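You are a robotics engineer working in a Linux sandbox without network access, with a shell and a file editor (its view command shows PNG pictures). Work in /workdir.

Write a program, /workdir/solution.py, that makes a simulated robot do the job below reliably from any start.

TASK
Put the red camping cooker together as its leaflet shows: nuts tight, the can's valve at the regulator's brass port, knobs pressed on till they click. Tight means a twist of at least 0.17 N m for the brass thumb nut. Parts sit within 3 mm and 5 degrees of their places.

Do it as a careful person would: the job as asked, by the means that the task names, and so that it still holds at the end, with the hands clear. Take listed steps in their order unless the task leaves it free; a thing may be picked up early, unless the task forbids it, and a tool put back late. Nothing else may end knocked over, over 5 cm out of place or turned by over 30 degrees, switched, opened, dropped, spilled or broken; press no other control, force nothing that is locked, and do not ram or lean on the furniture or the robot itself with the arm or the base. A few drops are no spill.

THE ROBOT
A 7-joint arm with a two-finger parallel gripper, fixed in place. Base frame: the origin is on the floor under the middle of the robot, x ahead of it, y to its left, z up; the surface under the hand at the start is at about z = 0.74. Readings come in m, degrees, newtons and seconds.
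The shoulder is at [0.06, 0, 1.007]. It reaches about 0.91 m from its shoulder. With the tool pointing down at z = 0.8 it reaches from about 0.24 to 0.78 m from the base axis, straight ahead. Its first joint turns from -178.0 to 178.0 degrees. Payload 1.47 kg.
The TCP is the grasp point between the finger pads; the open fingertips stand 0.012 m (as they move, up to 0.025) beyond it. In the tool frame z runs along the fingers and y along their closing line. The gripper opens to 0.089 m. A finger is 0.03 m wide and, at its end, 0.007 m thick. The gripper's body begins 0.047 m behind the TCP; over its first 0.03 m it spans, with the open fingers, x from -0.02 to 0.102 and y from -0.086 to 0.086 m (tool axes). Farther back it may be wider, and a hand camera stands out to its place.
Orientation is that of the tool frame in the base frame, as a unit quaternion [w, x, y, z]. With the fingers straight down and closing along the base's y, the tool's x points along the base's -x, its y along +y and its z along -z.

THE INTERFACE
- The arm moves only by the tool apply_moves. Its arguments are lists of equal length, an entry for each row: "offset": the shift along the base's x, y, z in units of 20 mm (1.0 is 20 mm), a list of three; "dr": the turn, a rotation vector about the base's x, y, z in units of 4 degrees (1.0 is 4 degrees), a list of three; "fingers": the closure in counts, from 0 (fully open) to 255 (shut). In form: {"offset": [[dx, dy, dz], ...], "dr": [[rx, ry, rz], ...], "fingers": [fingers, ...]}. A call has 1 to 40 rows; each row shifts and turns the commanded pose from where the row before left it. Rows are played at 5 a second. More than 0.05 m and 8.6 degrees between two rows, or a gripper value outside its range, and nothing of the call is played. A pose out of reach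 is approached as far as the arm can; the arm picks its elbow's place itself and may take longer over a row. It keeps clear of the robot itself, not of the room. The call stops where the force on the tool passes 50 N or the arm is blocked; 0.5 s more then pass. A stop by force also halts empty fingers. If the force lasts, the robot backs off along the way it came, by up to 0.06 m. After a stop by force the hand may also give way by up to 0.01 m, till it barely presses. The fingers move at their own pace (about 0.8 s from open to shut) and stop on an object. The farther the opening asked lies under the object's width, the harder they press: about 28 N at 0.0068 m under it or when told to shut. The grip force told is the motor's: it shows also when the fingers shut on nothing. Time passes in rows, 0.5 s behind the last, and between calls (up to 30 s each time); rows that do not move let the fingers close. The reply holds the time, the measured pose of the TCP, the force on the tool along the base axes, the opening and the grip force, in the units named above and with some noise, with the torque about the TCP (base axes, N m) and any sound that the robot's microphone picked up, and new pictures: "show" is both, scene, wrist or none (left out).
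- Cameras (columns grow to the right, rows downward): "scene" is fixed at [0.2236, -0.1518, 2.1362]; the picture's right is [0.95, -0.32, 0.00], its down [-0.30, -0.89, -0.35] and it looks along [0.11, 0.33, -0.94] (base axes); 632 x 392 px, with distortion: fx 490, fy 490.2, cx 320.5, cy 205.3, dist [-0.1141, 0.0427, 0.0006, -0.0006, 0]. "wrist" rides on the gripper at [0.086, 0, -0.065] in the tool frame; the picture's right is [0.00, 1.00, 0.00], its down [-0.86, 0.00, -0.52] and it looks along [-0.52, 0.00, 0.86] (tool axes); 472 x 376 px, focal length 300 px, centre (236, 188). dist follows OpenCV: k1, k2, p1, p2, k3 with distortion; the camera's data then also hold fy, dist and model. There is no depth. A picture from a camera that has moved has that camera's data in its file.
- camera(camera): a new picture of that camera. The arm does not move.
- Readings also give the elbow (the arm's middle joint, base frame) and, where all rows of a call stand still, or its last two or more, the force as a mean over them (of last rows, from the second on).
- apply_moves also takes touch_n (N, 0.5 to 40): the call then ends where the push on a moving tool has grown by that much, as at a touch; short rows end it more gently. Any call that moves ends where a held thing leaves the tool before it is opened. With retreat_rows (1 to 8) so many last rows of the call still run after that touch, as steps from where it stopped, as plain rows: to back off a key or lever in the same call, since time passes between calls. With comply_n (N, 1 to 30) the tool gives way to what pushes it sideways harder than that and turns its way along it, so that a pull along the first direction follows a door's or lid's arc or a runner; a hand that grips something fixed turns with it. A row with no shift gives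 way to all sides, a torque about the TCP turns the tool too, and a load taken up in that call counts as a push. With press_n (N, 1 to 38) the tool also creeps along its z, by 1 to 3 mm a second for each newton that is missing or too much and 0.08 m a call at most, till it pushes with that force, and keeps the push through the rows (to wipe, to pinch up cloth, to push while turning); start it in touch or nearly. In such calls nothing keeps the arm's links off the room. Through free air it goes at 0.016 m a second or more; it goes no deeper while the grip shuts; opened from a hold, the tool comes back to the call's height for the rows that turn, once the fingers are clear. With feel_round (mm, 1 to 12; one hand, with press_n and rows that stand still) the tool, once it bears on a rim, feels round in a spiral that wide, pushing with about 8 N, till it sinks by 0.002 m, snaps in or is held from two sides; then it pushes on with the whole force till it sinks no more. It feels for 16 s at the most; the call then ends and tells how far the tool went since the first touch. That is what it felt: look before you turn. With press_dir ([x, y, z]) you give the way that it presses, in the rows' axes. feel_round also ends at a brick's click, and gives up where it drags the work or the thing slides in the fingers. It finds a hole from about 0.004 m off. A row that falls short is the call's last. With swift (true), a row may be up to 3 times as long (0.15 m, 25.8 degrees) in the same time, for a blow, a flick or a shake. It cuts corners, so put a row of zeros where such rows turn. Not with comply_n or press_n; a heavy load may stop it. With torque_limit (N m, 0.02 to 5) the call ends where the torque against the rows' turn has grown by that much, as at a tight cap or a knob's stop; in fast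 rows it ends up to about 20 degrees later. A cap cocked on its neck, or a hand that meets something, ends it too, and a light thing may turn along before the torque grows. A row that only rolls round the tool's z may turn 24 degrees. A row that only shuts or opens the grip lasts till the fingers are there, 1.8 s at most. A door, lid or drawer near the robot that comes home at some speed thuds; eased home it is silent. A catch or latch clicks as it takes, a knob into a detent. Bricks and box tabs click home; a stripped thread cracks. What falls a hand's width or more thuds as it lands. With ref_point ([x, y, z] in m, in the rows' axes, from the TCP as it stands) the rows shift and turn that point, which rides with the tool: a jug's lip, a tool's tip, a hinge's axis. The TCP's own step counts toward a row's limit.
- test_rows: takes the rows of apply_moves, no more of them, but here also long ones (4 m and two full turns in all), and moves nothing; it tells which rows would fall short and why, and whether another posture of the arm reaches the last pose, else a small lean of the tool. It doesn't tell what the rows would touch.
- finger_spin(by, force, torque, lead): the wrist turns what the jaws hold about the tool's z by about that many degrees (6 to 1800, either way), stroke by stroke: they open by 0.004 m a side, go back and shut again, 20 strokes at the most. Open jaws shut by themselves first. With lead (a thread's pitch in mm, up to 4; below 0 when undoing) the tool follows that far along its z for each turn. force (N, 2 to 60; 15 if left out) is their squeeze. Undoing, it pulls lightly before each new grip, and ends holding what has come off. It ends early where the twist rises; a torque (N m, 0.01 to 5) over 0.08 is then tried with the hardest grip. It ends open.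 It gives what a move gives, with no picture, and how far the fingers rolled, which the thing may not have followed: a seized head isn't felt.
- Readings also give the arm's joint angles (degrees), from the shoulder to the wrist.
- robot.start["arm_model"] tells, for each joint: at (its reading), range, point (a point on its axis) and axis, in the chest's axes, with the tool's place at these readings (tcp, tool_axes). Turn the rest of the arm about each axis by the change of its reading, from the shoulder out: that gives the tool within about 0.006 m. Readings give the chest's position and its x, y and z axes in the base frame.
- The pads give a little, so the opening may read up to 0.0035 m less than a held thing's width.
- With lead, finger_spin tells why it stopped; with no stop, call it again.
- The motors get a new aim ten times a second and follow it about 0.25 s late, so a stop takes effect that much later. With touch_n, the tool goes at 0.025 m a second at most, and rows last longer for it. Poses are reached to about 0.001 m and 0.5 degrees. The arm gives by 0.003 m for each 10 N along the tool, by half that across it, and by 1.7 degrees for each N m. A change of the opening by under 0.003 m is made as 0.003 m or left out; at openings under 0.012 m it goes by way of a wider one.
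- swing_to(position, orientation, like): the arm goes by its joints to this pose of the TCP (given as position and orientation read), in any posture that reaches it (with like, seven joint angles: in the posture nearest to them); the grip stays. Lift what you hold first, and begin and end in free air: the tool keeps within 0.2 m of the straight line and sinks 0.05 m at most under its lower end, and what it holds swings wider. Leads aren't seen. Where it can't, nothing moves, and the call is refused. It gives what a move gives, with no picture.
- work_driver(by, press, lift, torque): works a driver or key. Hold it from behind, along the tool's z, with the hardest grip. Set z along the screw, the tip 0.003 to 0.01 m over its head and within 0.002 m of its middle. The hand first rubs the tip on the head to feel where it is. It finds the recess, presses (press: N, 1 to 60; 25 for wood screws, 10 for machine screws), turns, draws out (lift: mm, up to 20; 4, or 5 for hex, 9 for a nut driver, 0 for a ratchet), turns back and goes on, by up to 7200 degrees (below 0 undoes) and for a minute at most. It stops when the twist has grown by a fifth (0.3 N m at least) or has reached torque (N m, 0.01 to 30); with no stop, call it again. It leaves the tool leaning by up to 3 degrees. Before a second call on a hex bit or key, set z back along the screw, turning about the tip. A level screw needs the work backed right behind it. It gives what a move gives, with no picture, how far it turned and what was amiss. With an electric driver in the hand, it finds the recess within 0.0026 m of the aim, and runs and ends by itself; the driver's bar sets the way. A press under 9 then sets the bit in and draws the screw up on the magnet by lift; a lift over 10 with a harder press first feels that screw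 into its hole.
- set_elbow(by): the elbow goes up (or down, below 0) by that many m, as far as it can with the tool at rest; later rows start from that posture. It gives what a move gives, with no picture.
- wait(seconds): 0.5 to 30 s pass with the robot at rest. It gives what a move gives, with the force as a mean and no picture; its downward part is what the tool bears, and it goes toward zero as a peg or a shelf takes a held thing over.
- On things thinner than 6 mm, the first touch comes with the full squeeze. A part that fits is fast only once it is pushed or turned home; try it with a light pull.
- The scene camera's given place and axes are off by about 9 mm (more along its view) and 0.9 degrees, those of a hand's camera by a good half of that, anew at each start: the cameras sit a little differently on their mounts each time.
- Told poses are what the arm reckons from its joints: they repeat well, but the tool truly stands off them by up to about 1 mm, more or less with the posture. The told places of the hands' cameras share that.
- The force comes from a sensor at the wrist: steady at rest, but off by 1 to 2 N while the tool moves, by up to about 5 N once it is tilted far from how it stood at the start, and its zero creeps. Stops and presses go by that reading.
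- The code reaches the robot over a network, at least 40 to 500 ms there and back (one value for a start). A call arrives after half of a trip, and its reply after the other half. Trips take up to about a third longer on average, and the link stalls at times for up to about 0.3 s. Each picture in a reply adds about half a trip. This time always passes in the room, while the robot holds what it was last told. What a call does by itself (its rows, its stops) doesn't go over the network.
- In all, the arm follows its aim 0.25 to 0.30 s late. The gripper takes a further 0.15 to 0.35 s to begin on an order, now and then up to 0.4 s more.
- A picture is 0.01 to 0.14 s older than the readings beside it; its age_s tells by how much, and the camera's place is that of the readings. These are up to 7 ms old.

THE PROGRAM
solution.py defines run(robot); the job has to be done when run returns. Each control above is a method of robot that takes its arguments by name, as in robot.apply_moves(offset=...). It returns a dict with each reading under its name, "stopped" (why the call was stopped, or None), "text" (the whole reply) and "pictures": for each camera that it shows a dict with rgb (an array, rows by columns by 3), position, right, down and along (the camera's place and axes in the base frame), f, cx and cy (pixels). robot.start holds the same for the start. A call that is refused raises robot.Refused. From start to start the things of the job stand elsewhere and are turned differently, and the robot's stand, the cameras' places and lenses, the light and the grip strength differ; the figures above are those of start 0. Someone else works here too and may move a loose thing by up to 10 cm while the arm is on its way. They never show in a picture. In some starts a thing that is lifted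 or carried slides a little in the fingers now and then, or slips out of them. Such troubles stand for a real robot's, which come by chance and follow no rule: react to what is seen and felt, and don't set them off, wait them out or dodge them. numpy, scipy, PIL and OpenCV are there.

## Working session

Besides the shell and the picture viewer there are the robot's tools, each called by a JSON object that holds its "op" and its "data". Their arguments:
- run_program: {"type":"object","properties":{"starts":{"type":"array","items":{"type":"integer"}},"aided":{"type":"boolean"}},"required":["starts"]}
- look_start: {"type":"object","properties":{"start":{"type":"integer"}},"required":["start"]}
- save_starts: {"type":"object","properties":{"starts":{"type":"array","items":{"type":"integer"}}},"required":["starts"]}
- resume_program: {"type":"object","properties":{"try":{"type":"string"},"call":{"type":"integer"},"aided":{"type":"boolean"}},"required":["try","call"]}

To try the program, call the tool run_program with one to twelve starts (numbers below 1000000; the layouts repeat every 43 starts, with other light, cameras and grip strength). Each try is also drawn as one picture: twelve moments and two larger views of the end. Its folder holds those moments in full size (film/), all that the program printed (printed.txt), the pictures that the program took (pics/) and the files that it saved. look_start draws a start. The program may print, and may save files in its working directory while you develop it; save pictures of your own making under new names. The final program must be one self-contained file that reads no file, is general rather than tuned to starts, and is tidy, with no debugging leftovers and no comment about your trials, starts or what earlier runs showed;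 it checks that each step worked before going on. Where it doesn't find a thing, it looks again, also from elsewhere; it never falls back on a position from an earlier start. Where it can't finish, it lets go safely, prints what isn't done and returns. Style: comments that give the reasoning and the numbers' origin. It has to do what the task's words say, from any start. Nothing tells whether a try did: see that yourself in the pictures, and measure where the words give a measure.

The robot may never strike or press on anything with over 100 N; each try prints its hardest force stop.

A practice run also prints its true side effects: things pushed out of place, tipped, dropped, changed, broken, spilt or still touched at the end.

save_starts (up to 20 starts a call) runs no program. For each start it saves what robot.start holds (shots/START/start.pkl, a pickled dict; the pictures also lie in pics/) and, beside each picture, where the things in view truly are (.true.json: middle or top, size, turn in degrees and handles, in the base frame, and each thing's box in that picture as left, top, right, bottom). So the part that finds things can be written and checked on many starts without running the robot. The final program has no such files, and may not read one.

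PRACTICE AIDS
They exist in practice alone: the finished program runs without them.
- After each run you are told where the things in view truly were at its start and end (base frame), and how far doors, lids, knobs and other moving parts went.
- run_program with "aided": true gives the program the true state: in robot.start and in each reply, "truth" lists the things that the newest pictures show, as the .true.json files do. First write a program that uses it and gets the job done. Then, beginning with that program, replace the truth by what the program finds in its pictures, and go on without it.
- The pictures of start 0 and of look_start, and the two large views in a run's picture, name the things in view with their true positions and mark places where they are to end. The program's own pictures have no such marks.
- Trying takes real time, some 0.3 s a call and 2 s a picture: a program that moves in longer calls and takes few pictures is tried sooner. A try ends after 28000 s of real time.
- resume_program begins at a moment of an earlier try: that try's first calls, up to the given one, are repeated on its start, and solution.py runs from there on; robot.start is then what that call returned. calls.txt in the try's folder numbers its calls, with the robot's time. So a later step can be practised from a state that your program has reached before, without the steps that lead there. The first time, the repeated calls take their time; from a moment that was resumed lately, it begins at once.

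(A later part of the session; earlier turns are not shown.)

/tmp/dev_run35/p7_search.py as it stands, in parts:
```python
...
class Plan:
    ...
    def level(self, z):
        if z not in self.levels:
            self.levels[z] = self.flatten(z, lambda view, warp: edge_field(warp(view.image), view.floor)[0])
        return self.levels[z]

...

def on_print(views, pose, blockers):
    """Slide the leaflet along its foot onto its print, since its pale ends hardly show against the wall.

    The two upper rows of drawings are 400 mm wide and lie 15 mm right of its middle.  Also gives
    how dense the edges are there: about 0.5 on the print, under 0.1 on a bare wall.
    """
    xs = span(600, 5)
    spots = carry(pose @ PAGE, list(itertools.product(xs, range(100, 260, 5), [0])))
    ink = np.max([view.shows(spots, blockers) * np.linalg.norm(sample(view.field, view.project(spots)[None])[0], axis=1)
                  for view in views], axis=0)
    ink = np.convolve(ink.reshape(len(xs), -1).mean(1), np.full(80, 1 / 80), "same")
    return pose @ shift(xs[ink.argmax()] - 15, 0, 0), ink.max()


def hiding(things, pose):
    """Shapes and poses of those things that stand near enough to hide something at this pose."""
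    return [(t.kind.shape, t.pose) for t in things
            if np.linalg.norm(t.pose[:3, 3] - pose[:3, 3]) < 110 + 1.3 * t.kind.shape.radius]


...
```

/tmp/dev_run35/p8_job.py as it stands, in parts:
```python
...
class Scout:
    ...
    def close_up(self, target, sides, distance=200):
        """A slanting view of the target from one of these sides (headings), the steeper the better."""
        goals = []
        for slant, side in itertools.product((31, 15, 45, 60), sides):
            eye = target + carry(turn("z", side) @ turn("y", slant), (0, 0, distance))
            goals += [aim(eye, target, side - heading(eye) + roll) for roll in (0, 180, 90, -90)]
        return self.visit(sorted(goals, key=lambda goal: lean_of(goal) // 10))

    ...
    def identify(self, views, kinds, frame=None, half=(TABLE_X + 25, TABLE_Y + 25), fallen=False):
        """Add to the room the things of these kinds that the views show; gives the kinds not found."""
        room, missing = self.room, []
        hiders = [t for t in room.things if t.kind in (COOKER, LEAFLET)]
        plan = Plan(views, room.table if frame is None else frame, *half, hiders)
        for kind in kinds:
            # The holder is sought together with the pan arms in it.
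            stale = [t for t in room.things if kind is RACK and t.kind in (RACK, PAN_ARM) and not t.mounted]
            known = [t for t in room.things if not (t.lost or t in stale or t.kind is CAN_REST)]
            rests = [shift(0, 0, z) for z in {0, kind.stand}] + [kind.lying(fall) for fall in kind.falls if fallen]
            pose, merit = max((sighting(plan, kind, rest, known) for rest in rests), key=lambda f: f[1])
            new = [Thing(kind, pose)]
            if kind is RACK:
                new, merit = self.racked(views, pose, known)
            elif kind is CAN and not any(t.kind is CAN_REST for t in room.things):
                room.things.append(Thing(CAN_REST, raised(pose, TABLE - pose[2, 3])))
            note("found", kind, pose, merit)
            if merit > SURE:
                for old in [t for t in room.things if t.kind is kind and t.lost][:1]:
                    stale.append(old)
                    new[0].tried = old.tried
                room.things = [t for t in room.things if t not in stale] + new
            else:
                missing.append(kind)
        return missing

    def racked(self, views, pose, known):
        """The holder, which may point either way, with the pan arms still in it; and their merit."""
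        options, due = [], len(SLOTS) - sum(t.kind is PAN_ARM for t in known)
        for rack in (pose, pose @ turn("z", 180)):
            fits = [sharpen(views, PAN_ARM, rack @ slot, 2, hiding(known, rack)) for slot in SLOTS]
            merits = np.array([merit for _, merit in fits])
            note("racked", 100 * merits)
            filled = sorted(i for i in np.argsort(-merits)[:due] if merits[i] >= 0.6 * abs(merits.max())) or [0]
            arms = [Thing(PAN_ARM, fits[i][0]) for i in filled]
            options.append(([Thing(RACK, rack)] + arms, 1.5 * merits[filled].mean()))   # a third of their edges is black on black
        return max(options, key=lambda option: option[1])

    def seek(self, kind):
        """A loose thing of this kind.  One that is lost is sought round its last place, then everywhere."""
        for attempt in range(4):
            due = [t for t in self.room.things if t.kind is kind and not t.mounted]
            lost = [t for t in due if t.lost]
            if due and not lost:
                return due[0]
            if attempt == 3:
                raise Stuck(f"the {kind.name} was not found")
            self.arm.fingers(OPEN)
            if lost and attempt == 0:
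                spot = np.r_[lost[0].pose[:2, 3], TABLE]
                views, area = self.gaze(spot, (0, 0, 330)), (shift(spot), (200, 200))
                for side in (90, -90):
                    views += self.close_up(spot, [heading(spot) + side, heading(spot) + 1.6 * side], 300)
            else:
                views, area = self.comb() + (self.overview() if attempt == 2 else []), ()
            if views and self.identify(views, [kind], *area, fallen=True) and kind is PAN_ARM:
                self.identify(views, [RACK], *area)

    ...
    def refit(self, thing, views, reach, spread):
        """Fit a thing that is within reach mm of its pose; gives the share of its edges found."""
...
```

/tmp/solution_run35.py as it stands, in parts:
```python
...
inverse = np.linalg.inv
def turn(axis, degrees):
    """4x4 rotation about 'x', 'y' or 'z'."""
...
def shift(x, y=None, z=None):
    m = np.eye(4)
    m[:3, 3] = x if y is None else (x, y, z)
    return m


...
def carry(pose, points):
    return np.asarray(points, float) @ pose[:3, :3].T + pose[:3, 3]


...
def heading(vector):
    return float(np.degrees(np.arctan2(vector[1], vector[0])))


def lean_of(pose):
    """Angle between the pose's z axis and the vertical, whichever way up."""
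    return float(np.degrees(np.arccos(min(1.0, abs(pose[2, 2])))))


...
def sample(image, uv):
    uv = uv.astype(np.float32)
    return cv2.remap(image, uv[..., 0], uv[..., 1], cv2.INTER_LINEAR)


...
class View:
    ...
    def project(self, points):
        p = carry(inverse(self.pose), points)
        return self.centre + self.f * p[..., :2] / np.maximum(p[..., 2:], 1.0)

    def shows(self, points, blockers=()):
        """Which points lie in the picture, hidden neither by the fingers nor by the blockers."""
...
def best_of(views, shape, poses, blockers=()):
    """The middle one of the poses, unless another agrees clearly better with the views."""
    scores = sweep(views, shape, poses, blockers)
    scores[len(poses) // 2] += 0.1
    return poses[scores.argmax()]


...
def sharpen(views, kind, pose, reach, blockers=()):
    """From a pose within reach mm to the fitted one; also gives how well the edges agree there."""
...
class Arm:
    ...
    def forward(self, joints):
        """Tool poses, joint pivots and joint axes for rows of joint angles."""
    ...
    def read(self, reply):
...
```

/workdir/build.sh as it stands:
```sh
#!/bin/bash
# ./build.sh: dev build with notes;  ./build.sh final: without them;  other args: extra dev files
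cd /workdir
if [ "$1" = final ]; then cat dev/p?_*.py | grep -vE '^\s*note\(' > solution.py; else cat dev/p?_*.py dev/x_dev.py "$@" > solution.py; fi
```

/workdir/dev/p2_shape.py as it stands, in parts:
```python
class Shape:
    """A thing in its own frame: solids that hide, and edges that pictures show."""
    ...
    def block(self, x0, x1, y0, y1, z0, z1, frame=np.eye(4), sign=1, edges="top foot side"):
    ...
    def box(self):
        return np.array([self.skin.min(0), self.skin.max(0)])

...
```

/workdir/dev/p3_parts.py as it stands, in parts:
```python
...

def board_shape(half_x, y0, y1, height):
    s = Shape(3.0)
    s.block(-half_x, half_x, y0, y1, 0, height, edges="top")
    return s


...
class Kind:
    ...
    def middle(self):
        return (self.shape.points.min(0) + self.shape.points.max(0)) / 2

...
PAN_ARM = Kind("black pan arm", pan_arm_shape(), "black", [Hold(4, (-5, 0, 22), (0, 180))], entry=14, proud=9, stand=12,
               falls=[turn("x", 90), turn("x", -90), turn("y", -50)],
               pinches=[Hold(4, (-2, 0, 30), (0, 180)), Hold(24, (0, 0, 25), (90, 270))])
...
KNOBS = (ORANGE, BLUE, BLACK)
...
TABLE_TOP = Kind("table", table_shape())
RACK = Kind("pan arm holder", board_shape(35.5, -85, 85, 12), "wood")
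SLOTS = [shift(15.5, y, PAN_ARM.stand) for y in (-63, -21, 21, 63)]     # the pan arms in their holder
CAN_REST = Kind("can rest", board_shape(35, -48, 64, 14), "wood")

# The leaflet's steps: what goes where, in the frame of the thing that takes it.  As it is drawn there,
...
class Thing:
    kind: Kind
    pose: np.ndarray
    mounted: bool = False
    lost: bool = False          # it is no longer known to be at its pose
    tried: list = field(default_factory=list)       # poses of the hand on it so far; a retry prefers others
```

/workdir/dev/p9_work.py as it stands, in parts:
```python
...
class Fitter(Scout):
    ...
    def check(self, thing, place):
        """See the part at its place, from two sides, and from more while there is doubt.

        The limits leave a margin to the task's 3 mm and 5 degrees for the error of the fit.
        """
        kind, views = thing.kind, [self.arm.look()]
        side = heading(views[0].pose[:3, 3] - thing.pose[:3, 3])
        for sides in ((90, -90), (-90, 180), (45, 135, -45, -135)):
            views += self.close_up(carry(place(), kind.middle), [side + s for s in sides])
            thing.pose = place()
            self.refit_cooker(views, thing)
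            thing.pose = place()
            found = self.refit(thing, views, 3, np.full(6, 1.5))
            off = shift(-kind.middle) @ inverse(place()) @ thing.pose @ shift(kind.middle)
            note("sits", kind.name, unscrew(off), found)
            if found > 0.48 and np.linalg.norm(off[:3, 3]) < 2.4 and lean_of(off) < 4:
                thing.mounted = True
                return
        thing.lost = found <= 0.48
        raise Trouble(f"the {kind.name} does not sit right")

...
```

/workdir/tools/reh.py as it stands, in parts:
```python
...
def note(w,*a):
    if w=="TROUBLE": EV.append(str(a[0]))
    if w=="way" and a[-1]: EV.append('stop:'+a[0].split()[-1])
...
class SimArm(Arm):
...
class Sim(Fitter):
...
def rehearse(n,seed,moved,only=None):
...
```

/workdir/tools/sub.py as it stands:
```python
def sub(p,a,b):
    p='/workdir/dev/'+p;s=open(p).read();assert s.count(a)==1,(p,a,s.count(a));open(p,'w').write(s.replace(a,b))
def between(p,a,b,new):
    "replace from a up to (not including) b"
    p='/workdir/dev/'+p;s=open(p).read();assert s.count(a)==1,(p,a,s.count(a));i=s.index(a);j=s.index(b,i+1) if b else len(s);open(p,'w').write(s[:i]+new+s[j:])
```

View /workdir/v/a.png

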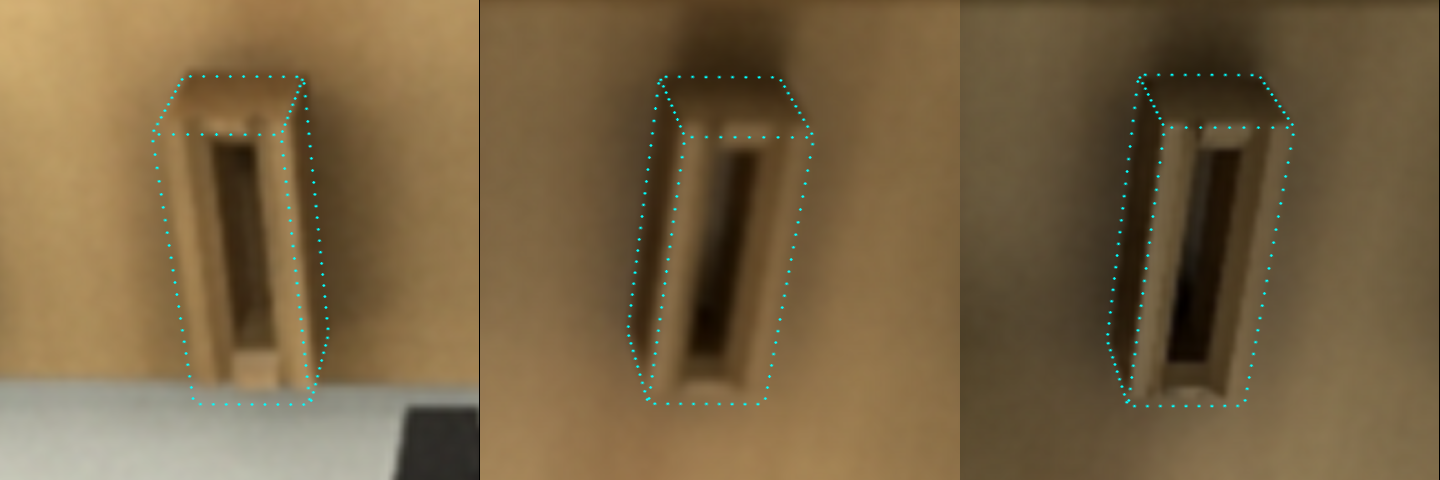

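```bash
cd /workdir && cat > /tmp/ed.py <<'E'
exec(open('/workdir/tools/sub.py').read())
between('p3_parts.py','def board_shape(','ROUND = ','''def board_shape(half_x, y0, y1, height, sockets=()):
    s = Shape(3.0)
    s.block(-half_x, half_x, y0, y1, 0, height, edges="top")
    for socket in sockets:
        s.block(-16, 16, -6.4, 6.4, 0, 13, socket, edges="")
    return s


''')
sub('p3_parts.py','''RACK = Kind("pan arm holder", board_shape(35.5, -85, 85, 12), "wood")
SLOTS = [shift(15.5, y, PAN_ARM.stand) for y in (-63, -21, 21, 63)]     # the pan arms in their holder
''','''SLOTS = [shift(15.5, y, PAN_ARM.stand) for y in (-63, -21, 21, 63)]     # the pan arms in their holder
RACK = Kind("pan arm holder", board_shape(35.5, -85, 85, PAN_ARM.stand, SLOTS), "wood")
''')
sub('p3_parts.py','''    lost: bool = False          # it is no longer known to be at its pose
''','''    lost: bool = False          # it is no longer known to be at its pose
    doubtful: bool = False      # it was found again from afar, and may lie otherwise than it seemed
''')
sub('p7_search.py','''def on_print(''','''def askew(pose):
    """Poses of a pan arm that has tipped in its own plane, as it does in a socket; the given one comes in the middle."""
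    return np.array([pose @ shift(PAN_ARM.middle + (x, 0, z)) @ turn("y", a) @ shift(-PAN_ARM.middle)
                     for a in span(56, 4) for x in span(10, 2) for z in span(12, 2)])


def bored(views, pose, blockers):
    """Above 0 if the views show a knob's dark bore where this pose has it, below 0 if they show a plain face."""
    rings = carry(pose, [(r * np.cos(a), r * np.sin(a), 0) for r in (1, 7) for a in range(6)])
    merit = 0.0
    for view in views:
        eye = carry(inverse(pose), view.pose[:3, 3])
        if eye[2] < -0.35 * np.linalg.norm(eye) and view.shows(rings, blockers).all():
            inner, outer = sample(view.image, view.project(rings).reshape(2, 6, 2)).mean((1, 2))
            merit += 0.7 - inner / outer
    return merit


def on_print(''')
sub('p8_job.py','''            new = [Thing(kind, pose)]
            if kind is RACK:
                new, merit = self.racked(views, pose, known)''','''            new = [Thing(kind, pose, doubtful=fallen)]
            if kind is RACK:
                new, merit = self.racked(views, pose, known, fallen)''')
between('p8_job.py','    def racked(','    def seek(','''    def racked(self, views, pose, known, fallen):
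        """The holder, which may point either way, with the pan arms still in it; and their merit."""
        options, due = [], len(SLOTS) - sum(t.kind is PAN_ARM for t in known)
        for rack in (pose, pose @ turn("z", 180)):
            blockers = hiding(known, rack)
            poses = [best_of(views, PAN_ARM.shape, askew(p), blockers) if fallen else p for p in rack @ SLOTS]
            fits = [sharpen(views, PAN_ARM, p, 2, blockers) for p in poses]
            merits = 1.5 * np.array([merit for _, merit in fits])       # a third of their edges is black on black
            note("racked", 100 * merits)
            filled = sorted(i for i in np.argsort(-merits)[:due] if merits[i] >= 0.6 * abs(merits.max())) or [0]
            arms = [Thing(PAN_ARM, fits[i][0], doubtful=fallen) for i in filled]
            options.append(([Thing(RACK, rack)] + arms, merits[filled].mean()))
        return max(options, key=lambda option: option[1])

    def inspect(self, thing):
        """See from near by how a pan arm is tipped, or which end of a knob is its top; gives the share of edges found."""
        kind, views = thing.kind, []
        facing = heading(thing.pose[:3, 1 if kind is PAN_ARM else 2])
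        for side in (facing, facing + 180):
            views += self.close_up(carry(thing.pose, kind.middle), (side, side + 30, side - 30), 170)
        blockers = hiding([t for t in self.room.things if t is not thing], thing.pose)
        thing.doubtful = False
        if kind is PAN_ARM:
            thing.pose = best_of(views, kind.shape, askew(thing.pose), blockers)
        found = self.refit(thing, views, 3, np.full(6, 2.0) if kind is PAN_ARM else level(2, 2))
        if kind in KNOBS:
            ends = thing.pose, thing.pose @ shift(2 * kind.middle) @ turn("x", 180)
            note("ends", [round(float(bored(views, pose, blockers)), 2) for pose in ends], len(views))
            thing.pose = max(ends, key=lambda pose: bored(views, pose, blockers))
        return found

''')
sub('p8_job.py','''            if due and not lost:
                return due[0]
''','''            if due and not lost:
                if due[0].doubtful and kind in (PAN_ARM, *KNOBS):
                    self.inspect(due[0])
                return due[0]
''')
sub('p8_job.py','self.identify(views, [RACK], *area)','self.identify(views, [RACK], *area, fallen=True)')
sub('p9_work.py','''        thing.lost = found <= 0.48
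''','''        thing.lost = (self.inspect(thing) if kind is PAN_ARM else found) <= 0.48
''')
E
python3 /tmp/ed.py; python3 -c "
exec(open('/workdir/tools/dv.py').read())
for k in KNOBS: print(k.middle,k.shape.box)
print(PAN_ARM.middle, RACK.middle)"; cat /tmp/reh_a.txt /tmp/reh_b.txt
```

```text
[0.  0.  7.5] [[-11.   -10.98   0.  ]
 [ 11.    10.98  17.  ]]
[ 0.01  0.   11.  ] [[-13.2 -13.2   0. ]
 [ 13.2  13.2  24. ]]
[0.01 0.   9.  ] [[-16.69 -16.7    0.  ]
 [ 16.7   16.7   20.  ]]
[-15.5   0.   22. ] [ 0.  0. 12.]
1 35s {'there is no room to take the red bay cover and put it in its place': 1, 'FAILED red bay cover at [328. 132.] r=845 tilt=0': 1}
2 36s {'stop:nut': 1}
3 37s {'stop:nut': 1}
4 56s {'stop:body': 1, 'stop:nut': 1}
24 44s {'stop:regulator': 1}
25 35s {'there is no room to take the blue lock knob and put it in its place': 1, 'FAILED blue lock knob at [369. 122.] r=969 tilt=0': 1}
```

```bash
cd /workdir && python3 - <<'E'
exec(open('/workdir/tools/sub.py').read())
sub('p8_job.py','thing.pose @ shift(2 * kind.middle) @ turn("x", 180)','thing.pose @ shift(0, 0, kind.shape.box[1, 2]) @ turn("x", 180)')
E
sleep 560; cat /tmp/reh_a.txt /tmp/reh_b.txt
```

```text
1 35s {'there is no room to take the red bay cover and put it in its place': 1, 'FAILED red bay cover at [328. 132.] r=845 tilt=0': 1}
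2 36s {'stop:nut': 1}
3 37s {'stop:nut': 1}
4 56s {'stop:body': 1, 'stop:nut': 1}
7 39s {'stop:can': 1}
8 39s {'there is no room to take the blue lock knob and put it in its place': 1, 'FAILED blue lock knob at [408. 107.] r=928 tilt=0': 1}
9 49s {'stop:can': 1}
10 48s {'stop:nut': 1}
12 47s {'stop:nut': 2}
16 41s {'stop:nut': 1}
17 41s {'stop:can': 1}
24 44s {'stop:regulator': 1}
25 35s {'there is no room to take the blue lock knob and put it in its place': 1, 'FAILED blue lock knob at [369. 122.] r=969 tilt=0': 1}
31 47s {'stop:nut': 1}
35 43s {'there is no room to take the wind guard ring and put it in its place': 1, 'FAILED wind guard ring at [-300.  140.] r=917 tilt=0': 1}
```

```bash
cd /workdir && for d in runs/0{19,2[0-4],26,27,35}_start*; do [ -f $d/notes.txt ] && grep -HE "TROUBLE.*(not where it was|moved away|did not close)" $d/notes.txt | sed -E 's/runs.//; s/.notes.txt//; s/ +/ /g' | head -2; done; ls runs | wc -l
```

```text
019_start12: t=186 TROUBLE the brass thumb nut has moved away
019_start4: t=370 TROUBLE the brass thumb nut is not where it was
023_start10: t=763 TROUBLE the wind guard ring has moved away
023_start27: t=354 TROUBLE the brass thumb nut is not where it was
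023_start8: t=642 TROUBLE the wind guard ring is not where it was
023_start8: t=998 TROUBLE the orange spark button has moved away
027_start64: t=641 TROUBLE the brass flame ring is not where it was
027_start71: t=766 TROUBLE the wind guard ring is not where it was
035_start68: t=116 TROUBLE the burner body is not where it was
035_start68: t=1208 TROUBLE the cooker is not where it was
035_start75: t=171 TROUBLE the steel drip plate is not where it was
035_start77: t=167 TROUBLE the cooker is not where it was
035_start81: t=471 TROUBLE the brass thumb nut has moved away
035_start83: t=424 TROUBLE the brass thumb nut has moved away
107
```

```bash
cd /workdir && for r in 019_start4 023_start27 023_start8 027_start64 027_start71 035_start68 035_start75; do echo == $r; grep -A12 -E "TROUBLE.*(not where it was)" runs/$r/notes.txt | grep -E "found" | head -1 | sed -E 's/ +/ /g'; n=$(grep -m1 -oE "TROUBLE the .* is not" runs/$r/notes.txt | sed 's/TROUBLE the //; s/ is not//'); grep "found $n" runs/$r/notes.txt | head -2 | sed -E 's/ +/ /g' | cut -c1-70; done; grep -B4 -A6 "cooker is not where" runs/035_start68/notes.txt runs/035_start77/notes.txt | sed -E 's/runs.035_//; s/.notes.txt//; s/ +/ /g' | cut -c1-170
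```

```text
== 019_start4
 found brass thumb nut [ 315.6 -110.9 740. ] m=0.65 T[-0.6 0.9 0. ] tilt0/0
 found brass thumb nut [316.6 -69.1 740. ] m=0.81 T[-0.6 0.1 0. ] tilt
 found brass thumb nut [ 248.1 -120. 740. ] m=0.78 T[-1.1 -1. 0. ] til
== 023_start27
 found brass thumb nut [ 392.9 -105.3 740. ] m=0.81 T[0.1 0.3 0. ] tilt0/0
 found brass thumb nut [292.5 -86.5 740. ] m=0.78 T[ 0.5 -0.5 0. ] til
 found brass thumb nut [ 392.6 -105. 740. ] m=0.77 T[ 0.4 -0. 0. ] til
== 023_start8
 found wind guard ring [287.4 616.7 740. ] m=0.74 T[ 0.6 -0.7 -0. ] tilt0/0
 found wind guard ring [361.4 679.2 740. ] m=0.82 T[-0.4 -1.2 0. ] til
 found wind guard ring [287.4 616.7 740. ] m=0.74 T[ 0.6 -0.7 -0. ] ti
== 027_start64
 found brass flame ring [131.7 431.4 740. ] m=0.82 T[-0.7 -0.4 -0.6] tilt0/0
 found brass flame ring [167.9 360.3 740. ] m=0.86 T[ 0.1 -1.3 -0.6] t
 found brass flame ring [131.7 431.4 740. ] m=0.82 T[-0.7 -0.4 -0.6] t
== 027_start71
 found wind guard ring [306.3 595.2 740. ] m=0.76 T[ 0.7 -1.2 0. ] tilt0/0
 found wind guard ring [358.3 576. 740. ] m=0.74 T[-1.3 -3. -0. ] tilt
 found wind guard ring [306.3 595.2 740. ] m=0.76 T[ 0.7 -1.2 0. ] til
== 035_start68
 found burner body [429.3 680.2 740. ] m=0.71 T[-0.3 -0.2 -0.1] tilt0/0
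 found burner body [425.7 610.5 740. ] m=0.70 T[ 0.3 0.5 -0.1] tilt0/0
 found burner body [429.3 680.2 740. ] m=0.71 T[-0.3 -0.2 -0.1] tilt0/
== 035_start75
 found steel drip plate [425.8 270.5 740. ] m=0.62 T[-0.8 -0.5 -0.5] tilt0/0 yaw0
 found steel drip plate [372.3 281.5 740. ] m=0.52 T[-4.3 -1.5 -0.5] t
 found steel drip plate [425.8 270.5 740. ] m=0.62 T[-0.8 -0.5 -0.5] t
start68- [149] t=1196 refit orange spark button d=[-0.7 0.7 0.9 0. -0. 0. ] f=0.91 gap=35.1 
start68- [150] t=1198 held orange spark button d=[-0.3 -0.4 0. -0.2 0.1 -0.2] f=0.00 gap=20.4 
start68- [151] t=1208 held orange spark button d=[-0.1 -0. 0. -0. 0. 0. ] f=0.78 gap=20.4 
start68- [152] t=1208 refit red camping cooker d=[-0.1 1. -0.6 0. 0. 0. ] f=0.28 gap=20.4 T[ 0.1 0.1 -0.1] tilt0/0 yaw0
start68: t=1208 TROUBLE the cooker is not where it was
start68- [153] t=1220 held orange spark button d=[-0. 0. -0. -0. 0. 0.] f=0.92 gap=20.4 
start68- [154] t=1222 held orange spark button d=[-0. 0. 0. -0. 0. 0.] f=0.86 gap=20.4 
start68- t=1227 lowered [1.1 0.2 0. ] [ 1.3 -0.2 3.6] 
start68- t=1242 cooker again [ 0.1 0.4 -0. -0. -0. -0. ] 0.79
start68- t=1242 way orange spark button 10 10 0.51 0.40 False
start68- [155] t=1251 refit orange spark button d=[ 1. 0.2 -0.3 0. -0. -0. ] f=0.94 gap=34.8 
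--
start77- [15] t=165 refit red camping cooker d=[-0.2 0.1 0.6 0. -0. -0. ] f=0.98 gap=83.1 T[ 0.3 0.7 -0.7] tilt0/0 yaw-1
start77- [16] t=167 held steel drip plate d=[ 0. -0.1 -0. -0. 0.1 -0. ] f=0.72 gap=83.1 T[-0. 1. -0.6] tilt0/0 yaw0
start77- t=167 SHIFTED [-2.1 -3.6 -0. 0. -0. 2. ] 0.24
start77- [17] t=167 refit red camping cooker d=[-3.9 -1.2 0.1 0. 0. 2.2] f=0.26 gap=83.1 T[ 4.2 1.9 -0.8] tilt0/0 yaw-3
start77: t=167 TROUBLE the cooker is not where it was
start77- [18] t=176 held steel drip plate d=[-0. -0.1 0.1 -0.1 -0.1 -0.1] f=0.79 gap=83.1 T[-0.2 0.4 -0. ] tilt0/0 yaw-0
start77- [19] t=178 held steel drip plate d=[ 0.1 -0.1 -0. -0.1 -0. -0. ] f=0.81 gap=83.1 T[-0.3 0.6 -0.7] tilt1/0 yaw0
start77- t=184 lowered [-0.1 0.2 0.1] [ 0. 0.2 -2.3] stopped in row 17: the force on the tool changed by as much 
start77- t=196 cooker again [ 0.3 -0.1 -0. -0. -0. 0. ] 0.79
start77- t=196 way steel drip plate 0 0 1.79 0.24 False
start77- [20] t=203 refit steel drip plate d=[-0.6 0.6 0. -0. 0. -0.2] f=0.82 gap=88.7 T[ 0.3 -0. -0.9] tilt0/0 yaw-0
```

```bash
cd /workdir && sleep 120; pgrep -f reh.py; tail -n 3 /tmp/reh_a.txt /tmp/reh_b.txt; (OMP_NUM_THREADS=1 python3 tools/reh.py 2 0 10 drop > /tmp/reh_c.txt 2>&1 &) ; (OMP_NUM_THREADS=1 python3 tools/reh.py 2 22 32 drop > /tmp/reh_d.txt 2>&1 &); sleep 420; cat /tmp/reh_c.txt /tmp/reh_d.txt
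```

```text
==> /tmp/reh_a.txt <==
16 41s {'stop:nut': 1}
17 41s {'stop:can': 1}
20 45s {'stop:nut': 1}

==> /tmp/reh_b.txt <==
31 47s {'stop:nut': 1}
35 43s {'there is no room to take the wind guard ring and put it in its place': 1, 'FAILED wind guard ring at [-300.  140.] r=917 tilt=0': 1}
41 46s {'stop:nut': 1}
0 126s {'n': 17, 'stop:nut': 6, 'stop:ring': 1, 'stop:arm': 1, 'there is no room to take the black pan arm and put it in its place': 1, 'FAILED black pan arm at [164. -66.] r=626 tilt=90': 1, 'stop:regulator': 1, 'there is no room to take the slim butane can and put it in its place': 1, 'FAILED slim butane can at [434.  84.] r=891 tilt=0': 1, 'stop:button': 2, 'stop:knob': 4}
1 138s {'n': 17, 'stop:body': 3, 'stop:nut': 5, 'stop:ring': 2, 'stop:top': 2, 'CLOSEm-3:top': 2, 'CLOSEs-1:top': 1, 'stop:arm': 3, 'there is no room to take the black pan arm and put it in its place': 1, 'FAILED black pan arm at [192.  29.] r=699 tilt=90': 1, 'stop:regulator': 1, 'there is no room to take the slim butane can and put it in its place': 1, 'FAILED slim butane can at [ 435. -154.] r=669 tilt=0': 1, 'there is no room to take the orange spark button and put it in its place': 1, 'FAILED orange spark button at [433. -30.] r=761 tilt=180': 1, 'stop:knob': 4}
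2 144s {'n': 17, 'stop:body': 2, 'stop:nut': 6, 'stop:ring': 1, 'CLOSEm-2:ring': 2, 'CLOSEs0:ring': 1, 'stop:arm': 1, 'there is no room to take the black pan arm and put it in its place': 1, 'FAILED black pan arm at [ 360. -119.] r=648 tilt=50': 1, 'stop:regulator': 1, 'there is no room to take the orange spark button and put it in its place': 1, 'FAILED orange spark button at [ 424. -202.] r=641 tilt=0': 1, 'stop:knob': 6}
22 156s {'n': 17, 'stop:body': 1, 'CLOSEs-14:plate': 1, 'stop:nut': 7, 'stop:ring': 1, 'stop:top': 3, 'there is no room to take the black pan arm and put it in its place': 1, 'FAILED black pan arm at [  52. -224.] r=527 tilt=90': 1, 'stop:arm': 4, 'stop:regulator': 1, 'there is no room to take the slim butane can and put it in its place': 1, 'FAILED slim butane can at [ 434. -138.] r=786 tilt=0': 1, 'there is no room to take the red bay cover and put it in its place': 1, 'FAILED red bay cover at [229.   4.] r=799 tilt=0': 1, 'stop:button': 1, 'stop:knob': 6}
23 121s {'n': 17, 'stop:body': 1, 'CLOSEs-62:plate': 1, 'stop:nut': 1, 'stop:ring': 2, 'stop:top': 3, 'there is no room to take the black pan arm and put it in its place': 1, 'FAILED black pan arm at [ 268. -273.] r=466 tilt=50': 1, 'stop:regulator': 1, 'REACH-99': 1, 'stop:knob': 4}
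24 99s {'n': 17, 'stop:body': 2, 'REACH-99': 2, 'stop:nut': 3, 'stop:ring': 1, 'CLOSEs-19:ring': 1, 'stop:top': 1, 'CLOSEs-15:top': 1, 'CLOSEs-19:top': 1, 'stop:arm': 1, 'stop:regulator': 1, 'there is no room to take the orange spark button and put it in its place': 1, 'FAILED orange spark button at [ 428. -245.] r=564 tilt=180': 1, 'stop:knob': 3}
```

```bash
cd /workdir && cat > /tmp/dbg.py <<'E'
import sys
A=sys.argv[1:];sys.argv=sys.argv[:1]
src=open('/workdir/tools/reh.py').read().split("if __name__")[0]
exec(src)
n,seed,stop=int(A[0]),int(A[1]),A[2]
class Halt(Exception): pass
class L(list):
    def append(s,x):
        list.append(s,x)
        if x.startswith(stop): raise Halt
EV=L()
J=[]
_i=Sim.__init__
def init(s,r): _i(s,r);J.append(s)
Sim.__init__=init
HIST=[]
_p=SimArm.probe
def probe(s,qs,swing):
    j=s.job;HIST.append((j.now and j.now.name,'swing' if swing else 'move',bool(j.held),qs[-1].round(),carry(inverse(j.room.table),s.forward(qs[-1][None])[0][0][:3,3]).round(),round(lean_of(s.forward(qs[-1][None])[0][0])),round(s.gap)))
    _p(s,qs,swing)
SimArm.probe=probe
try: rehearse(n,seed,'drop')
except Halt:
    import traceback
    print([f.name for f in traceback.extract_tb(sys.exc_info()[2])])
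    for h in HIST[-9:]: print(h)
    f=J[0];tp=f.room.table;print('first',carry(inverse(tp),f.first[:3,3]),f.first[2,2],list(EV)[-3:])
    for t in f.room.things:
        if np.linalg.norm(t.pose[:2,3]-f.first[:2,3])<200: print(t.kind.name,carry(inverse(tp),t.pose[:3,3]).round())
E
pkill -f reh.py; cat /tmp/reh_c.txt /tmp/reh_d.txt | grep -oE "^[0-9]+ |'(CLOSE|REACH)[^']*'" | tr '\n' ' '; echo; export OMP_NUM_THREADS=1; (python3 /tmp/dbg.py 23 2 CLOSE > /tmp/o1 2>&1 &) ; python3 /tmp/dbg.py 24 2 REACH > /tmp/o2 2>&1;  python3 /tmp/dbg.py 24 2 CLOSE > /tmp/o3 2>&1 & python3 /tmp/dbg.py 2 2 CLOSE > /tmp/o4 2>&1; wait; cat /tmp/o1 /tmp/o2 /tmp/o3 /tmp/o4 | sed -E 's/ +/ /g; s/array//g'
```

```text
0  1  'CLOSEm-3:top' 'CLOSEs-1:top' 2  'CLOSEm-2:ring' 'CLOSEs0:ring' 22  'CLOSEs-14:plate' 23  'CLOSEs-62:plate' 'REACH-99' 24  'REACH-99' 'CLOSEs-19:ring' 'CLOSEs-15:top' 'CLOSEs-19:top' 
['<module>', 'rehearse', 'mount', 'fit_in', 'bring', 'travel', 'swing', 'probe', 'probe', 'append']
('burner body', 'move', False, ([ -0., 10., 0., 116., 0., 54., -90.]), ([-75., -24., 163.]), 0, 59)
('steel drip plate', 'swing', False, ([ 34., 16., 0., 121., 14., 39., 107.]), ([-389., -111., 95.]), 10, 89)
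('steel drip plate', 'swing', False, ([ 37., 22., 0., 119., 15., 35., 108.]), ([-411., -111., 65.]), 10, 89)
('steel drip plate', 'move', False, ([ 37., 22., 0., 119., 15., 35., 108.]), ([-411., -111., 65.]), 10, 89)
('steel drip plate', 'move', False, ([ 37., 23., 0., 119., 16., 34., 108.]), ([-411., -111., 53.]), 10, 89)
('steel drip plate', 'move', False, ([ 37., 27., 0., 119., 17., 30., 106.]), ([-411., -111., 26.]), 10, 89)
('steel drip plate', 'move', False, ([ 37., 28., 0., 119., 18., 30., 106.]), ([-411., -111., 20.]), 10, 89)
('steel drip plate', 'move', True, ([ 37., 22., 0., 119., 15., 35., 108.]), ([-411., -111., 65.]), 10, 75)
('steel drip plate', 'swing', True, ([ 28., 4., 0., 123., 12., 50., 104.]), ([-334., -111., 170.]), 10, 75)
first [-410. -111. 0.] 1.0 ['stop:body', 'n', 'CLOSEs-62:plate']
steel drip plate [-410. -111. 0.]
wind guard ring [-353. 42. 0.]
['<module>', 'rehearse', 'mount', 'fetch', 'set_down', 'bring', 'move', 'append']
('burner body', 'move', False, ([ 95., 39., 0., 107., -94., 58., 142.]), ([-294., -66., 69.]), 66, 67)
('burner body', 'move', False, ([ 95., 40., 0., 106., -95., 58., 143.]), ([-294., -66., 57.]), 66, 67)
('burner body', 'move', False, ([ 95., 44., 0., 105., -96., 58., 146.]), ([-294., -66., 30.]), 66, 67)
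('burner body', 'move', False, ([ 95., 45., 0., 104., -96., 58., 146.]), ([-294., -66., 24.]), 66, 67)
('burner body', 'move', True, ([ 95., 39., 0., 107., -94., 58., 142.]), ([-294., -66., 69.]), 66, 45)
('burner body', 'swing', True, ([ 94., 29., 0., 110., -90., 57., 134.]), ([-294., -66., 144.]), 66, 45)
('burner body', 'swing', True, ([ 77., 24., 0., 114., -30., 3., -149.]), ([-320., -39., 157.]), 39, 45)
('burner body', 'swing', True, ([ 73., 35., 0., 107., -73., -1., -108.]), ([-320., -39., 82.]), 39, 45)
('burner body', 'move', True, ([ 73., 35., 0., 107., -73., -1., -108.]), ([-320., -39., 82.]), 39, 45)
first [-290.7 -56. 54.3] -1.0 ['n', 'stop:body', 'REACH-99']
burner body [-307. -63. 63.]
steel drip plate [-287. -207. 0.]
wind guard ring [-244. 81. 0.]
['<module>', 'rehearse', 'mount', 'fetch', 'take', 'travel', 'swing', 'probe', 'probe', 'append']
('brass flame ring', 'swing', True, ([ 77., -1., 0., 161., -24., -35., 10.]), ([-263., -232., 181.]), 54, 43)
('brass flame ring', 'swing', True, ([ 78., 30., 0., 156., -15., -60., -2.]), ([-255., -224., 61.]), 54, 43)
('brass flame ring', 'move', True, ([ 78., 30., 0., 156., -15., -60., -2.]), ([-255., -224., 61.]), 54, 43)
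('brass flame ring', 'move', True, ([ 78., 35., 0., 154., -14., -62., -3.]), ([-255., -224., 43.]), 54, 43)
('brass flame ring', 'move', True, ([ 78., 37., 0., 153., -14., -64., -3.]), ([-255., -224., 36.]), 54, 43)
('brass flame ring', 'move', True, ([ 78., 39., 0., 152., -14., -65., -3.]), ([-255., -224., 26.]), 54, 43)
('brass flame ring', 'move', False, ([ 78., 37., 0., 155., -14., -65., -4.]), ([-248., -231., 33.]), 54, 57)
('brass flame ring', 'move', False, ([ 84., 6., 0., 147., 162., 27., -170.]), ([-248., -231., 78.]), 54, 57)
('brass flame ring', 'swing', False, ([ 80., 21., 0., 160., -14., -55., -0.]), ([-256., -238., 93.]), 54, 65)
first [-130. -271.8 26. ] 6.123233995736766e-17 ['n', 'stop:ring', 'CLOSEs-19:ring']
brass flame ring [-260. -220. 0.]
black burner top [ -7. -278. 0.]
['<module>', 'rehearse', 'mount', 'fetch', 'set_down', 'let_go', 'move', 'probe', 'probe', 'append']
('brass flame ring', 'swing', True, ([ 28., 32., 0., 68., -10., 112., -46.]), ([-275., -78., 259.]), 33, 43)
('brass flame ring', 'swing', True, ([ 43., -8., 0., 133., -61., 65., 117.]), ([-254., -106., 255.]), 53, 43)
('brass flame ring', 'swing', True, ([ 42., 2., 0., 137., -68., 59., 130.]), ([-254., -106., 165.]), 53, 43)
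('brass flame ring', 'swing', True, ([ 46., 22., 0., 133., -80., 61., 151.]), ([-265., -106., 60.]), 60, 43)
('brass flame ring', 'move', True, ([ 46., 22., 0., 133., -80., 61., 151.]), ([-265., -106., 60.]), 60, 43)
('brass flame ring', 'move', True, ([ 46., 25., 0., 132., -81., 61., 154.]), ([-265., -106., 42.]), 60, 43)
('brass flame ring', 'move', True, ([ 46., 26., 0., 132., -81., 61., 155.]), ([-265., -106., 35.]), 60, 43)
('brass flame ring', 'move', True, ([ 46., 28., 0., 131., -82., 61., 156.]), ([-265., -106., 25.]), 60, 43)
('brass flame ring', 'move', False, ([ 47., 27., 0., 131., -80., 61., 155.]), ([-272., -114., 31.]), 60, 57)
first [-274.3 -89. 26. ] 6.123233995736766e-17 ['n', 'stop:ring', 'CLOSEm-2:ring']
brass flame ring [-260. -100. 0.]
wind guard ring [-377. -13. 0.]
brass thumb nut [-124. -53. 79.]
```

```bash
cd /workdir && ./build.sh dev/x_drop3.py && python3 -c "import solution"
```

```text
(no output)
```

{"op": "run_program", "data": {"starts": [48,49,52,55,56,59], "aided": true}}

```text
start 48: the program ran to its end; ended at 2488 s after 1396 calls; force stops 0; side effects: camp nut on the floor; camp regulator on the floor; camp button on the floor; picture: runs/037_start48/film.png
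truly, at the start (base frame, m): red camping cooker middle [0.518, 0.375, 0.784], turned -35.0 degrees; burner body middle [0.441, 0.615, 0.767], turned -178.0 degrees; brass flame ring middle [0.279, 0.305, 0.749], turned -47.0 degrees; black burner top middle [0.364, 0.215, 0.748], turned 70.0 degrees; steel drip plate middle [0.239, 0.481, 0.748], turned -43.0 degrees; wind guard ring middle [0.345, 0.687, 0.754], turned 18.0 degrees; black pan arm middle [0.508, 0.058, 0.774], turned -50.0 degrees; black pan arm middle [0.54, 0.086, 0.774], turned -50.0 degrees; black pan arm middle [0.572, 0.113, 0.774], turned -50.0 degrees; black pan arm middle [0.604, 0.14, 0.774], turned -50.0 degrees; gas regulator middle [0.559, -0.018, 0.767], turned -135.0 degrees; slim butane can middle [0.835, 0.119, 0.771], turned -48.0 degrees; red bay cover middle [0.764, 0.21, 0.753], turned -54.0 degrees; brass thumb nut middle [0.449, 0.18, 0.751], turned 101.0 degrees; brass thumb nut middle [0.386, 0.145, 0.751], turned 48.0 degrees; black gas knob middle [0.677, 0.034, 0.75], turned -61.0 degrees
truly, at the end (base frame, m): red camping cooker middle [0.518, 0.375, 0.784], turned -35.0 degrees; burner body middle [0.488, 0.891, 0.761], turned -174.0 degrees; brass flame ring middle [0.491, 0.415, 0.779], turned -121.0 degrees; black burner top middle [0.237, 0.421, 0.748], turned 76.0 degrees; steel drip plate middle [0.492, 0.415, 0.824], turned -35.0 degrees; wind guard ring middle [0.493, 0.413, 0.833], turned 75.0 degrees; black pan arm middle [0.557, 0.427, 0.841], turned 10.0 degrees; black pan arm middle [0.48, 0.479, 0.841], turned 101.0 degrees; black pan arm middle [0.428, 0.403, 0.841], turned -169.0 degrees; black pan arm middle [0.501, 0.364, 0.841], turned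 -71.0 degrees; red bay cover middle [0.611, 0.335, 0.822], turned -35.0 degrees; brass thumb nut middle [0.44, -0.332, 0.012], turned -72.0 degrees; black gas knob middle [0.544, 0.239, 0.826], turned -65.0 degrees; blue lock knob middle [0.479, 0.286, 0.828], turned 138.0 degrees; pan arm holder middle [0.555, 0.094, 0.752], turned -49.0 degrees; cartridge rest middle [0.842, 0.123, 0.746], turned -49.0 degrees
failed: ['body', 'nut', 'nut', 'ring', 'top', 'arm', 'regulator', 'button']

start 49: the program ran to its end; ended at 2262 s after 1442 calls; force stops 0; side effects: none; picture: runs/037_start49/film.png
truly, at the start (base frame, m): red camping cooker middle [0.548, 0.372, 0.784], turned -43.0 degrees; burner body middle [0.662, 0.503, 0.767], turned -61.0 degrees; brass flame ring middle [0.471, 0.571, 0.749], turned 42.0 degrees; black burner top middle [0.332, 0.282, 0.748], turned 47.0 degrees; steel drip plate middle [0.246, 0.492, 0.748], turned 53.0 degrees; wind guard ring middle [0.362, 0.631, 0.754], turned 109.0 degrees; black pan arm middle [0.577, 0.11, 0.774], turned -48.0 degrees; black pan arm middle [0.608, 0.138, 0.774], turned -48.0 degrees; black pan arm middle [0.639, 0.166, 0.774], turned -48.0 degrees; black pan arm middle [0.671, 0.194, 0.774], turned -48.0 degrees; gas regulator middle [0.655, 0.011, 0.767], turned -21.0 degrees; slim butane can middle [0.82, 0.137, 0.771], turned -56.0 degrees; red bay cover middle [0.786, 0.277, 0.753], turned -40.0 degrees; brass thumb nut middle [0.433, 0.253, 0.751], turned -7.0 degrees; brass thumb nut middle [0.492, 0.175, 0.751], turned -158.0 degrees; black gas knob middle [0.692, 0.081, 0.75], turned -53.0 degrees
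truly, at the end (base frame, m): red camping cooker middle [0.548, 0.372, 0.784], turned -43.0 degrees; burner body middle [0.682, 0.443, 0.761], turned 70.0 degrees; steel drip plate middle [0.526, 0.416, 0.824], turned -43.0 degrees; wind guard ring middle [0.527, 0.417, 0.833], turned -38.0 degrees; black pan arm middle [0.621, 0.063, 0.772], turned 133.0 degrees; black pan arm middle [0.314, 0.476, 0.762], turned 148.0 degrees; red bay cover middle [0.635, 0.319, 0.822], turned -43.0 degrees; brass thumb nut middle [0.58, 0.365, 0.836], turned -168.0 degrees; brass thumb nut middle [0.473, 0.464, 0.836], turned -130.0 degrees; black gas knob middle [0.556, 0.233, 0.826], turned 3.0 degrees; blue lock knob middle [0.497, 0.288, 0.828], turned -141.0 degrees; pan arm holder middle [0.626, 0.149, 0.752], turned -49.0 degrees; cartridge rest middle [0.829, 0.138, 0.746], turned -55.0 degrees; cooker leaflet middle [0.775, 0.606, 0.873], turned -45.0 degrees
failed: ['body', 'ring', 'top', 'arm', 'arm']

start 52: the program ran to its end; ended at 3405 s after 1697 calls; force stops 0; side effects: none; picture: runs/037_start52/film.png
truly, at the start (base frame, m): red camping cooker middle [0.564, 0.32, 0.784], turned 48.0 degrees; burner body middle [0.473, 0.507, 0.767], turned -38.0 degrees; brass flame ring middle [0.312, 0.278, 0.749], turned -67.0 degrees; black burner top middle [0.382, 0.193, 0.748], turned -60.0 degrees; steel drip plate middle [0.231, 0.413, 0.748], turned -54.0 degrees; wind guard ring middle [0.391, 0.663, 0.754], turned -33.0 degrees; black pan arm middle [0.56, 0.044, 0.774], turned -48.0 degrees; black pan arm middle [0.591, 0.072, 0.774], turned -48.0 degrees; black pan arm middle [0.623, 0.1, 0.774], turned -48.0 degrees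; black pan arm middle [0.654, 0.128, 0.774], turned -48.0 degrees; gas regulator middle [0.593, -0.046, 0.767], turned 40.0 degrees; slim butane can middle [0.888, 0.13, 0.771], turned -56.0 degrees; red bay cover middle [0.773, 0.218, 0.753], turned -46.0 degrees; brass thumb nut middle [0.466, 0.134, 0.751], turned -47.0 degrees; brass thumb nut middle [0.401, 0.121, 0.751], turned -150.0 degrees; black gas knob middle [0.69, 0.015, 0.75], turned 132.0 degrees
truly, at the end (base frame, m): red camping cooker middle [0.564, 0.32, 0.784], turned 48.0 degrees; black burner top middle [0.523, 0.299, 0.837], turned -29.0 degrees; steel drip plate middle [0.521, 0.298, 0.824], turned -131.0 degrees; wind guard ring middle [0.521, 0.297, 0.833], turned 0.0 degrees; black pan arm middle [0.518, 0.363, 0.841], turned 94.0 degrees; black pan arm middle [0.456, 0.293, 0.841], turned -176.0 degrees; black pan arm middle [0.526, 0.233, 0.841], turned -86.0 degrees; black pan arm middle [0.586, 0.301, 0.841], turned 4.0 degrees; gas regulator middle [0.644, 0.0, 0.755], turned -46.0 degrees; red bay cover middle [0.616, 0.407, 0.822], turned -132.0 degrees; brass thumb nut middle [0.321, 0.394, 0.752], turned -129.0 degrees; brass thumb nut middle [0.473, 0.243, 0.836], turned -140.0 degrees; black gas knob middle [0.702, 0.331, 0.826], turned -64.0 degrees; orange spark button middle [0.4, 0.458, 0.748], turned -154.0 degrees; blue lock knob middle [0.649, 0.271, 0.828], turned -171.0 degrees; cooker leaflet middle [0.719, 0.571, 0.873], turned -46.0 degrees
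failed: ['nut', 'regulator', 'button']

start 55: the program ran to its end; ended at 2441 s after 1380 calls; force stops 0; side effects: camp nut on the floor; picture: runs/037_start55/film.png
truly, at the start (base frame, m): red camping cooker middle [0.551, 0.026, 0.784], turned -93.0 degrees; burner body middle [0.633, 0.235, 0.767], turned -73.0 degrees; brass flame ring middle [0.295, 0.142, 0.749], turned -39.0 degrees; black burner top middle [0.374, -0.003, 0.748], turned -96.0 degrees; steel drip plate middle [0.409, 0.354, 0.748], turned 3.0 degrees; wind guard ring middle [0.598, 0.35, 0.754], turned -60.0 degrees; black pan arm middle [0.323, -0.179, 0.774], turned -89.0 degrees; black pan arm middle [0.365, -0.179, 0.774], turned -89.0 degrees; black pan arm middle [0.407, -0.178, 0.774], turned -89.0 degrees; black pan arm middle [0.449, -0.178, 0.774], turned -89.0 degrees; gas regulator middle [0.263, -0.216, 0.767], turned -169.0 degrees; slim butane can middle [0.566, -0.324, 0.771], turned -88.0 degrees; red bay cover middle [0.597, -0.187, 0.753], turned -89.0 degrees; brass thumb nut middle [0.314, 0.006, 0.751], turned -102.0 degrees; brass thumb nut middle [0.343, -0.101, 0.751], turned -47.0 degrees; black gas knob middle [0.373, -0.276, 0.75], turned 23.0 degrees
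truly, at the end (base frame, m): red camping cooker middle [0.552, 0.026, 0.784], turned -92.0 degrees; black burner top middle [0.374, -0.003, 0.748], turned -96.0 degrees; steel drip plate middle [0.572, 0.071, 0.824], turned -92.0 degrees; wind guard ring middle [0.572, 0.071, 0.833], turned -92.0 degrees; black pan arm middle [0.62, 0.115, 0.841], turned 43.0 degrees; black pan arm middle [0.528, 0.119, 0.841], turned 133.0 degrees; black pan arm middle [0.524, 0.027, 0.841], turned -137.0 degrees; red bay cover middle [0.569, -0.073, 0.822], turned -92.0 degrees; brass thumb nut middle [0.405, -0.065, 0.752], turned 50.0 degrees; black gas knob middle [0.452, -0.07, 0.826], turned -63.0 degrees; orange spark button middle [0.365, 0.218, 0.748], turned 23.0 degrees; blue lock knob middle [0.455, 0.01, 0.828], turned -7.0 degrees; pan arm holder middle [0.383, -0.181, 0.752], turned -89.0 degrees; cartridge rest middle [0.575, -0.325, 0.746], turned -85.0 degrees; cooker leaflet middle [0.816, 0.029, 0.873], turned -91.0 degrees
failed: ['nut', 'nut', 'top', 'button']

start 56: the program ran to its end; ended at 2766 s after 1648 calls; force stops 0; side effects: camp nut on the floor; picture: runs/037_start56/film.png
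truly, at the start (base frame, m): red camping cooker middle [0.524, -0.101, 0.784], turned -90.0 degrees; burner body middle [0.548, 0.148, 0.767], turned -163.0 degrees; brass flame ring middle [0.315, -0.011, 0.749], turned -23.0 degrees; black burner top middle [0.311, -0.157, 0.748], turned -58.0 degrees; steel drip plate middle [0.38, 0.195, 0.748], turned -62.0 degrees; wind guard ring middle [0.657, 0.136, 0.754], turned 167.0 degrees; black pan arm middle [0.331, -0.341, 0.774], turned -91.0 degrees; black pan arm middle [0.373, -0.341, 0.774], turned -91.0 degrees; black pan arm middle [0.415, -0.342, 0.774], turned -91.0 degrees; black pan arm middle [0.457, -0.343, 0.774], turned -91.0 degrees; gas regulator middle [0.357, -0.512, 0.767], turned 76.0 degrees; slim butane can middle [0.57, -0.463, 0.771], turned -104.0 degrees; red bay cover middle [0.603, -0.327, 0.753], turned -87.0 degrees; brass thumb nut middle [0.331, -0.259, 0.751], turned -68.0 degrees; brass thumb nut middle [0.267, -0.376, 0.751], turned 107.0 degrees; black gas knob middle [0.424, -0.462, 0.75], turned -59.0 degrees
truly, at the end (base frame, m): red camping cooker middle [0.524, -0.101, 0.784], turned -90.0 degrees; black burner top middle [0.54, -0.055, 0.837], turned 5.0 degrees; steel drip plate middle [0.541, -0.058, 0.824], turned -90.0 degrees; wind guard ring middle [0.542, -0.057, 0.833], turned -133.0 degrees; black pan arm middle [0.587, -0.103, 0.841], turned -44.0 degrees; black pan arm middle [0.586, -0.011, 0.841], turned 46.0 degrees; black pan arm middle [0.494, -0.012, 0.841], turned 136.0 degrees; black pan arm middle [0.495, -0.104, 0.841], turned -134.0 degrees; gas regulator middle [0.343, -0.557, 0.758], turned -140.0 degrees; red bay cover middle [0.545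, -0.201, 0.822], turned -90.0 degrees; brass thumb nut middle [0.54, 0.017, 0.836], turned 168.0 degrees; black gas knob middle [0.428, -0.202, 0.826], turned 5.0 degrees; orange spark button middle [0.326, -0.451, 0.748], turned -46.0 degrees; blue lock knob middle [0.505, 0.131, 0.752], turned -166.0 degrees; pan arm holder middle [0.397, -0.345, 0.752], turned -91.0 degrees; cartridge rest middle [0.578, -0.467, 0.746], turned -103.0 degrees
failed: ['nut', 'regulator', 'button', 'knob']

start 59: the program ran to its end; ended at 2112 s after 1303 calls; force stops 0; side effects: camp regulator on the floor; picture: runs/037_start59/film.png
truly, at the start (base frame, m): red camping cooker middle [0.501, 0.4, 0.784], turned -49.0 degrees; burner body middle [0.333, 0.609, 0.767], turned -134.0 degrees; brass flame ring middle [0.256, 0.322, 0.749], turned -48.0 degrees; black burner top middle [0.426, 0.21, 0.748], turned 20.0 degrees; steel drip plate middle [0.193, 0.479, 0.748], turned -45.0 degrees; wind guard ring middle [0.281, 0.7, 0.754], turned 32.0 degrees; black pan arm middle [0.498, 0.099, 0.774], turned -45.0 degrees; black pan arm middle [0.528, 0.129, 0.774], turned -45.0 degrees; black pan arm middle [0.557, 0.158, 0.774], turned -45.0 degrees; black pan arm middle [0.587, 0.188, 0.774], turned -45.0 degrees; gas regulator middle [0.532, 0.025, 0.767], turned -136.0 degrees; slim butane can middle [0.785, 0.133, 0.771], turned -40.0 degrees; red bay cover middle [0.738, 0.254, 0.753], turned -36.0 degrees; brass thumb nut middle [0.363, 0.276, 0.751], turned -3.0 degrees; brass thumb nut middle [0.479, 0.038, 0.751], turned 40.0 degrees; black gas knob middle [0.614, 0.032, 0.75], turned -139.0 degrees
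truly, at the end (base frame, m): red camping cooker middle [0.501, 0.4, 0.784], turned -49.0 degrees; black burner top middle [0.215, 0.447, 0.768], turned -116.0 degrees; steel drip plate middle [0.485, 0.445, 0.824], turned -49.0 degrees; wind guard ring middle [0.485, 0.445, 0.833], turned 89.0 degrees; black pan arm middle [0.55, 0.441, 0.841], turned -3.0 degrees; black pan arm middle [0.273, 0.576, 0.762], turned -27.0 degrees; black pan arm middle [0.489, 0.51, 0.841], turned 87.0 degrees; black pan arm middle [0.42, 0.449, 0.841], turned 176.0 degrees; red bay cover middle [0.582, 0.339, 0.822], turned -48.0 degrees; brass thumb nut middle [0.446, 0.266, 0.751], turned 21.0 degrees; brass thumb nut middle [0.436, 0.5, 0.836], turned 93.0 degrees; black gas knob middle [0.495, 0.262, 0.826], turned -117.0 degrees; blue lock knob middle [0.442, 0.322, 0.828], turned 163.0 degrees; pan arm holder middle [0.543, 0.14, 0.752], turned -45.0 degrees; cartridge rest middle [0.786, 0.145, 0.746], turned -35.0 degrees; cooker leaflet middle [0.66, 0.633, 0.873], turned -45.0 degrees
failed: ['nut', 'top', 'arm', 'regulator']
```

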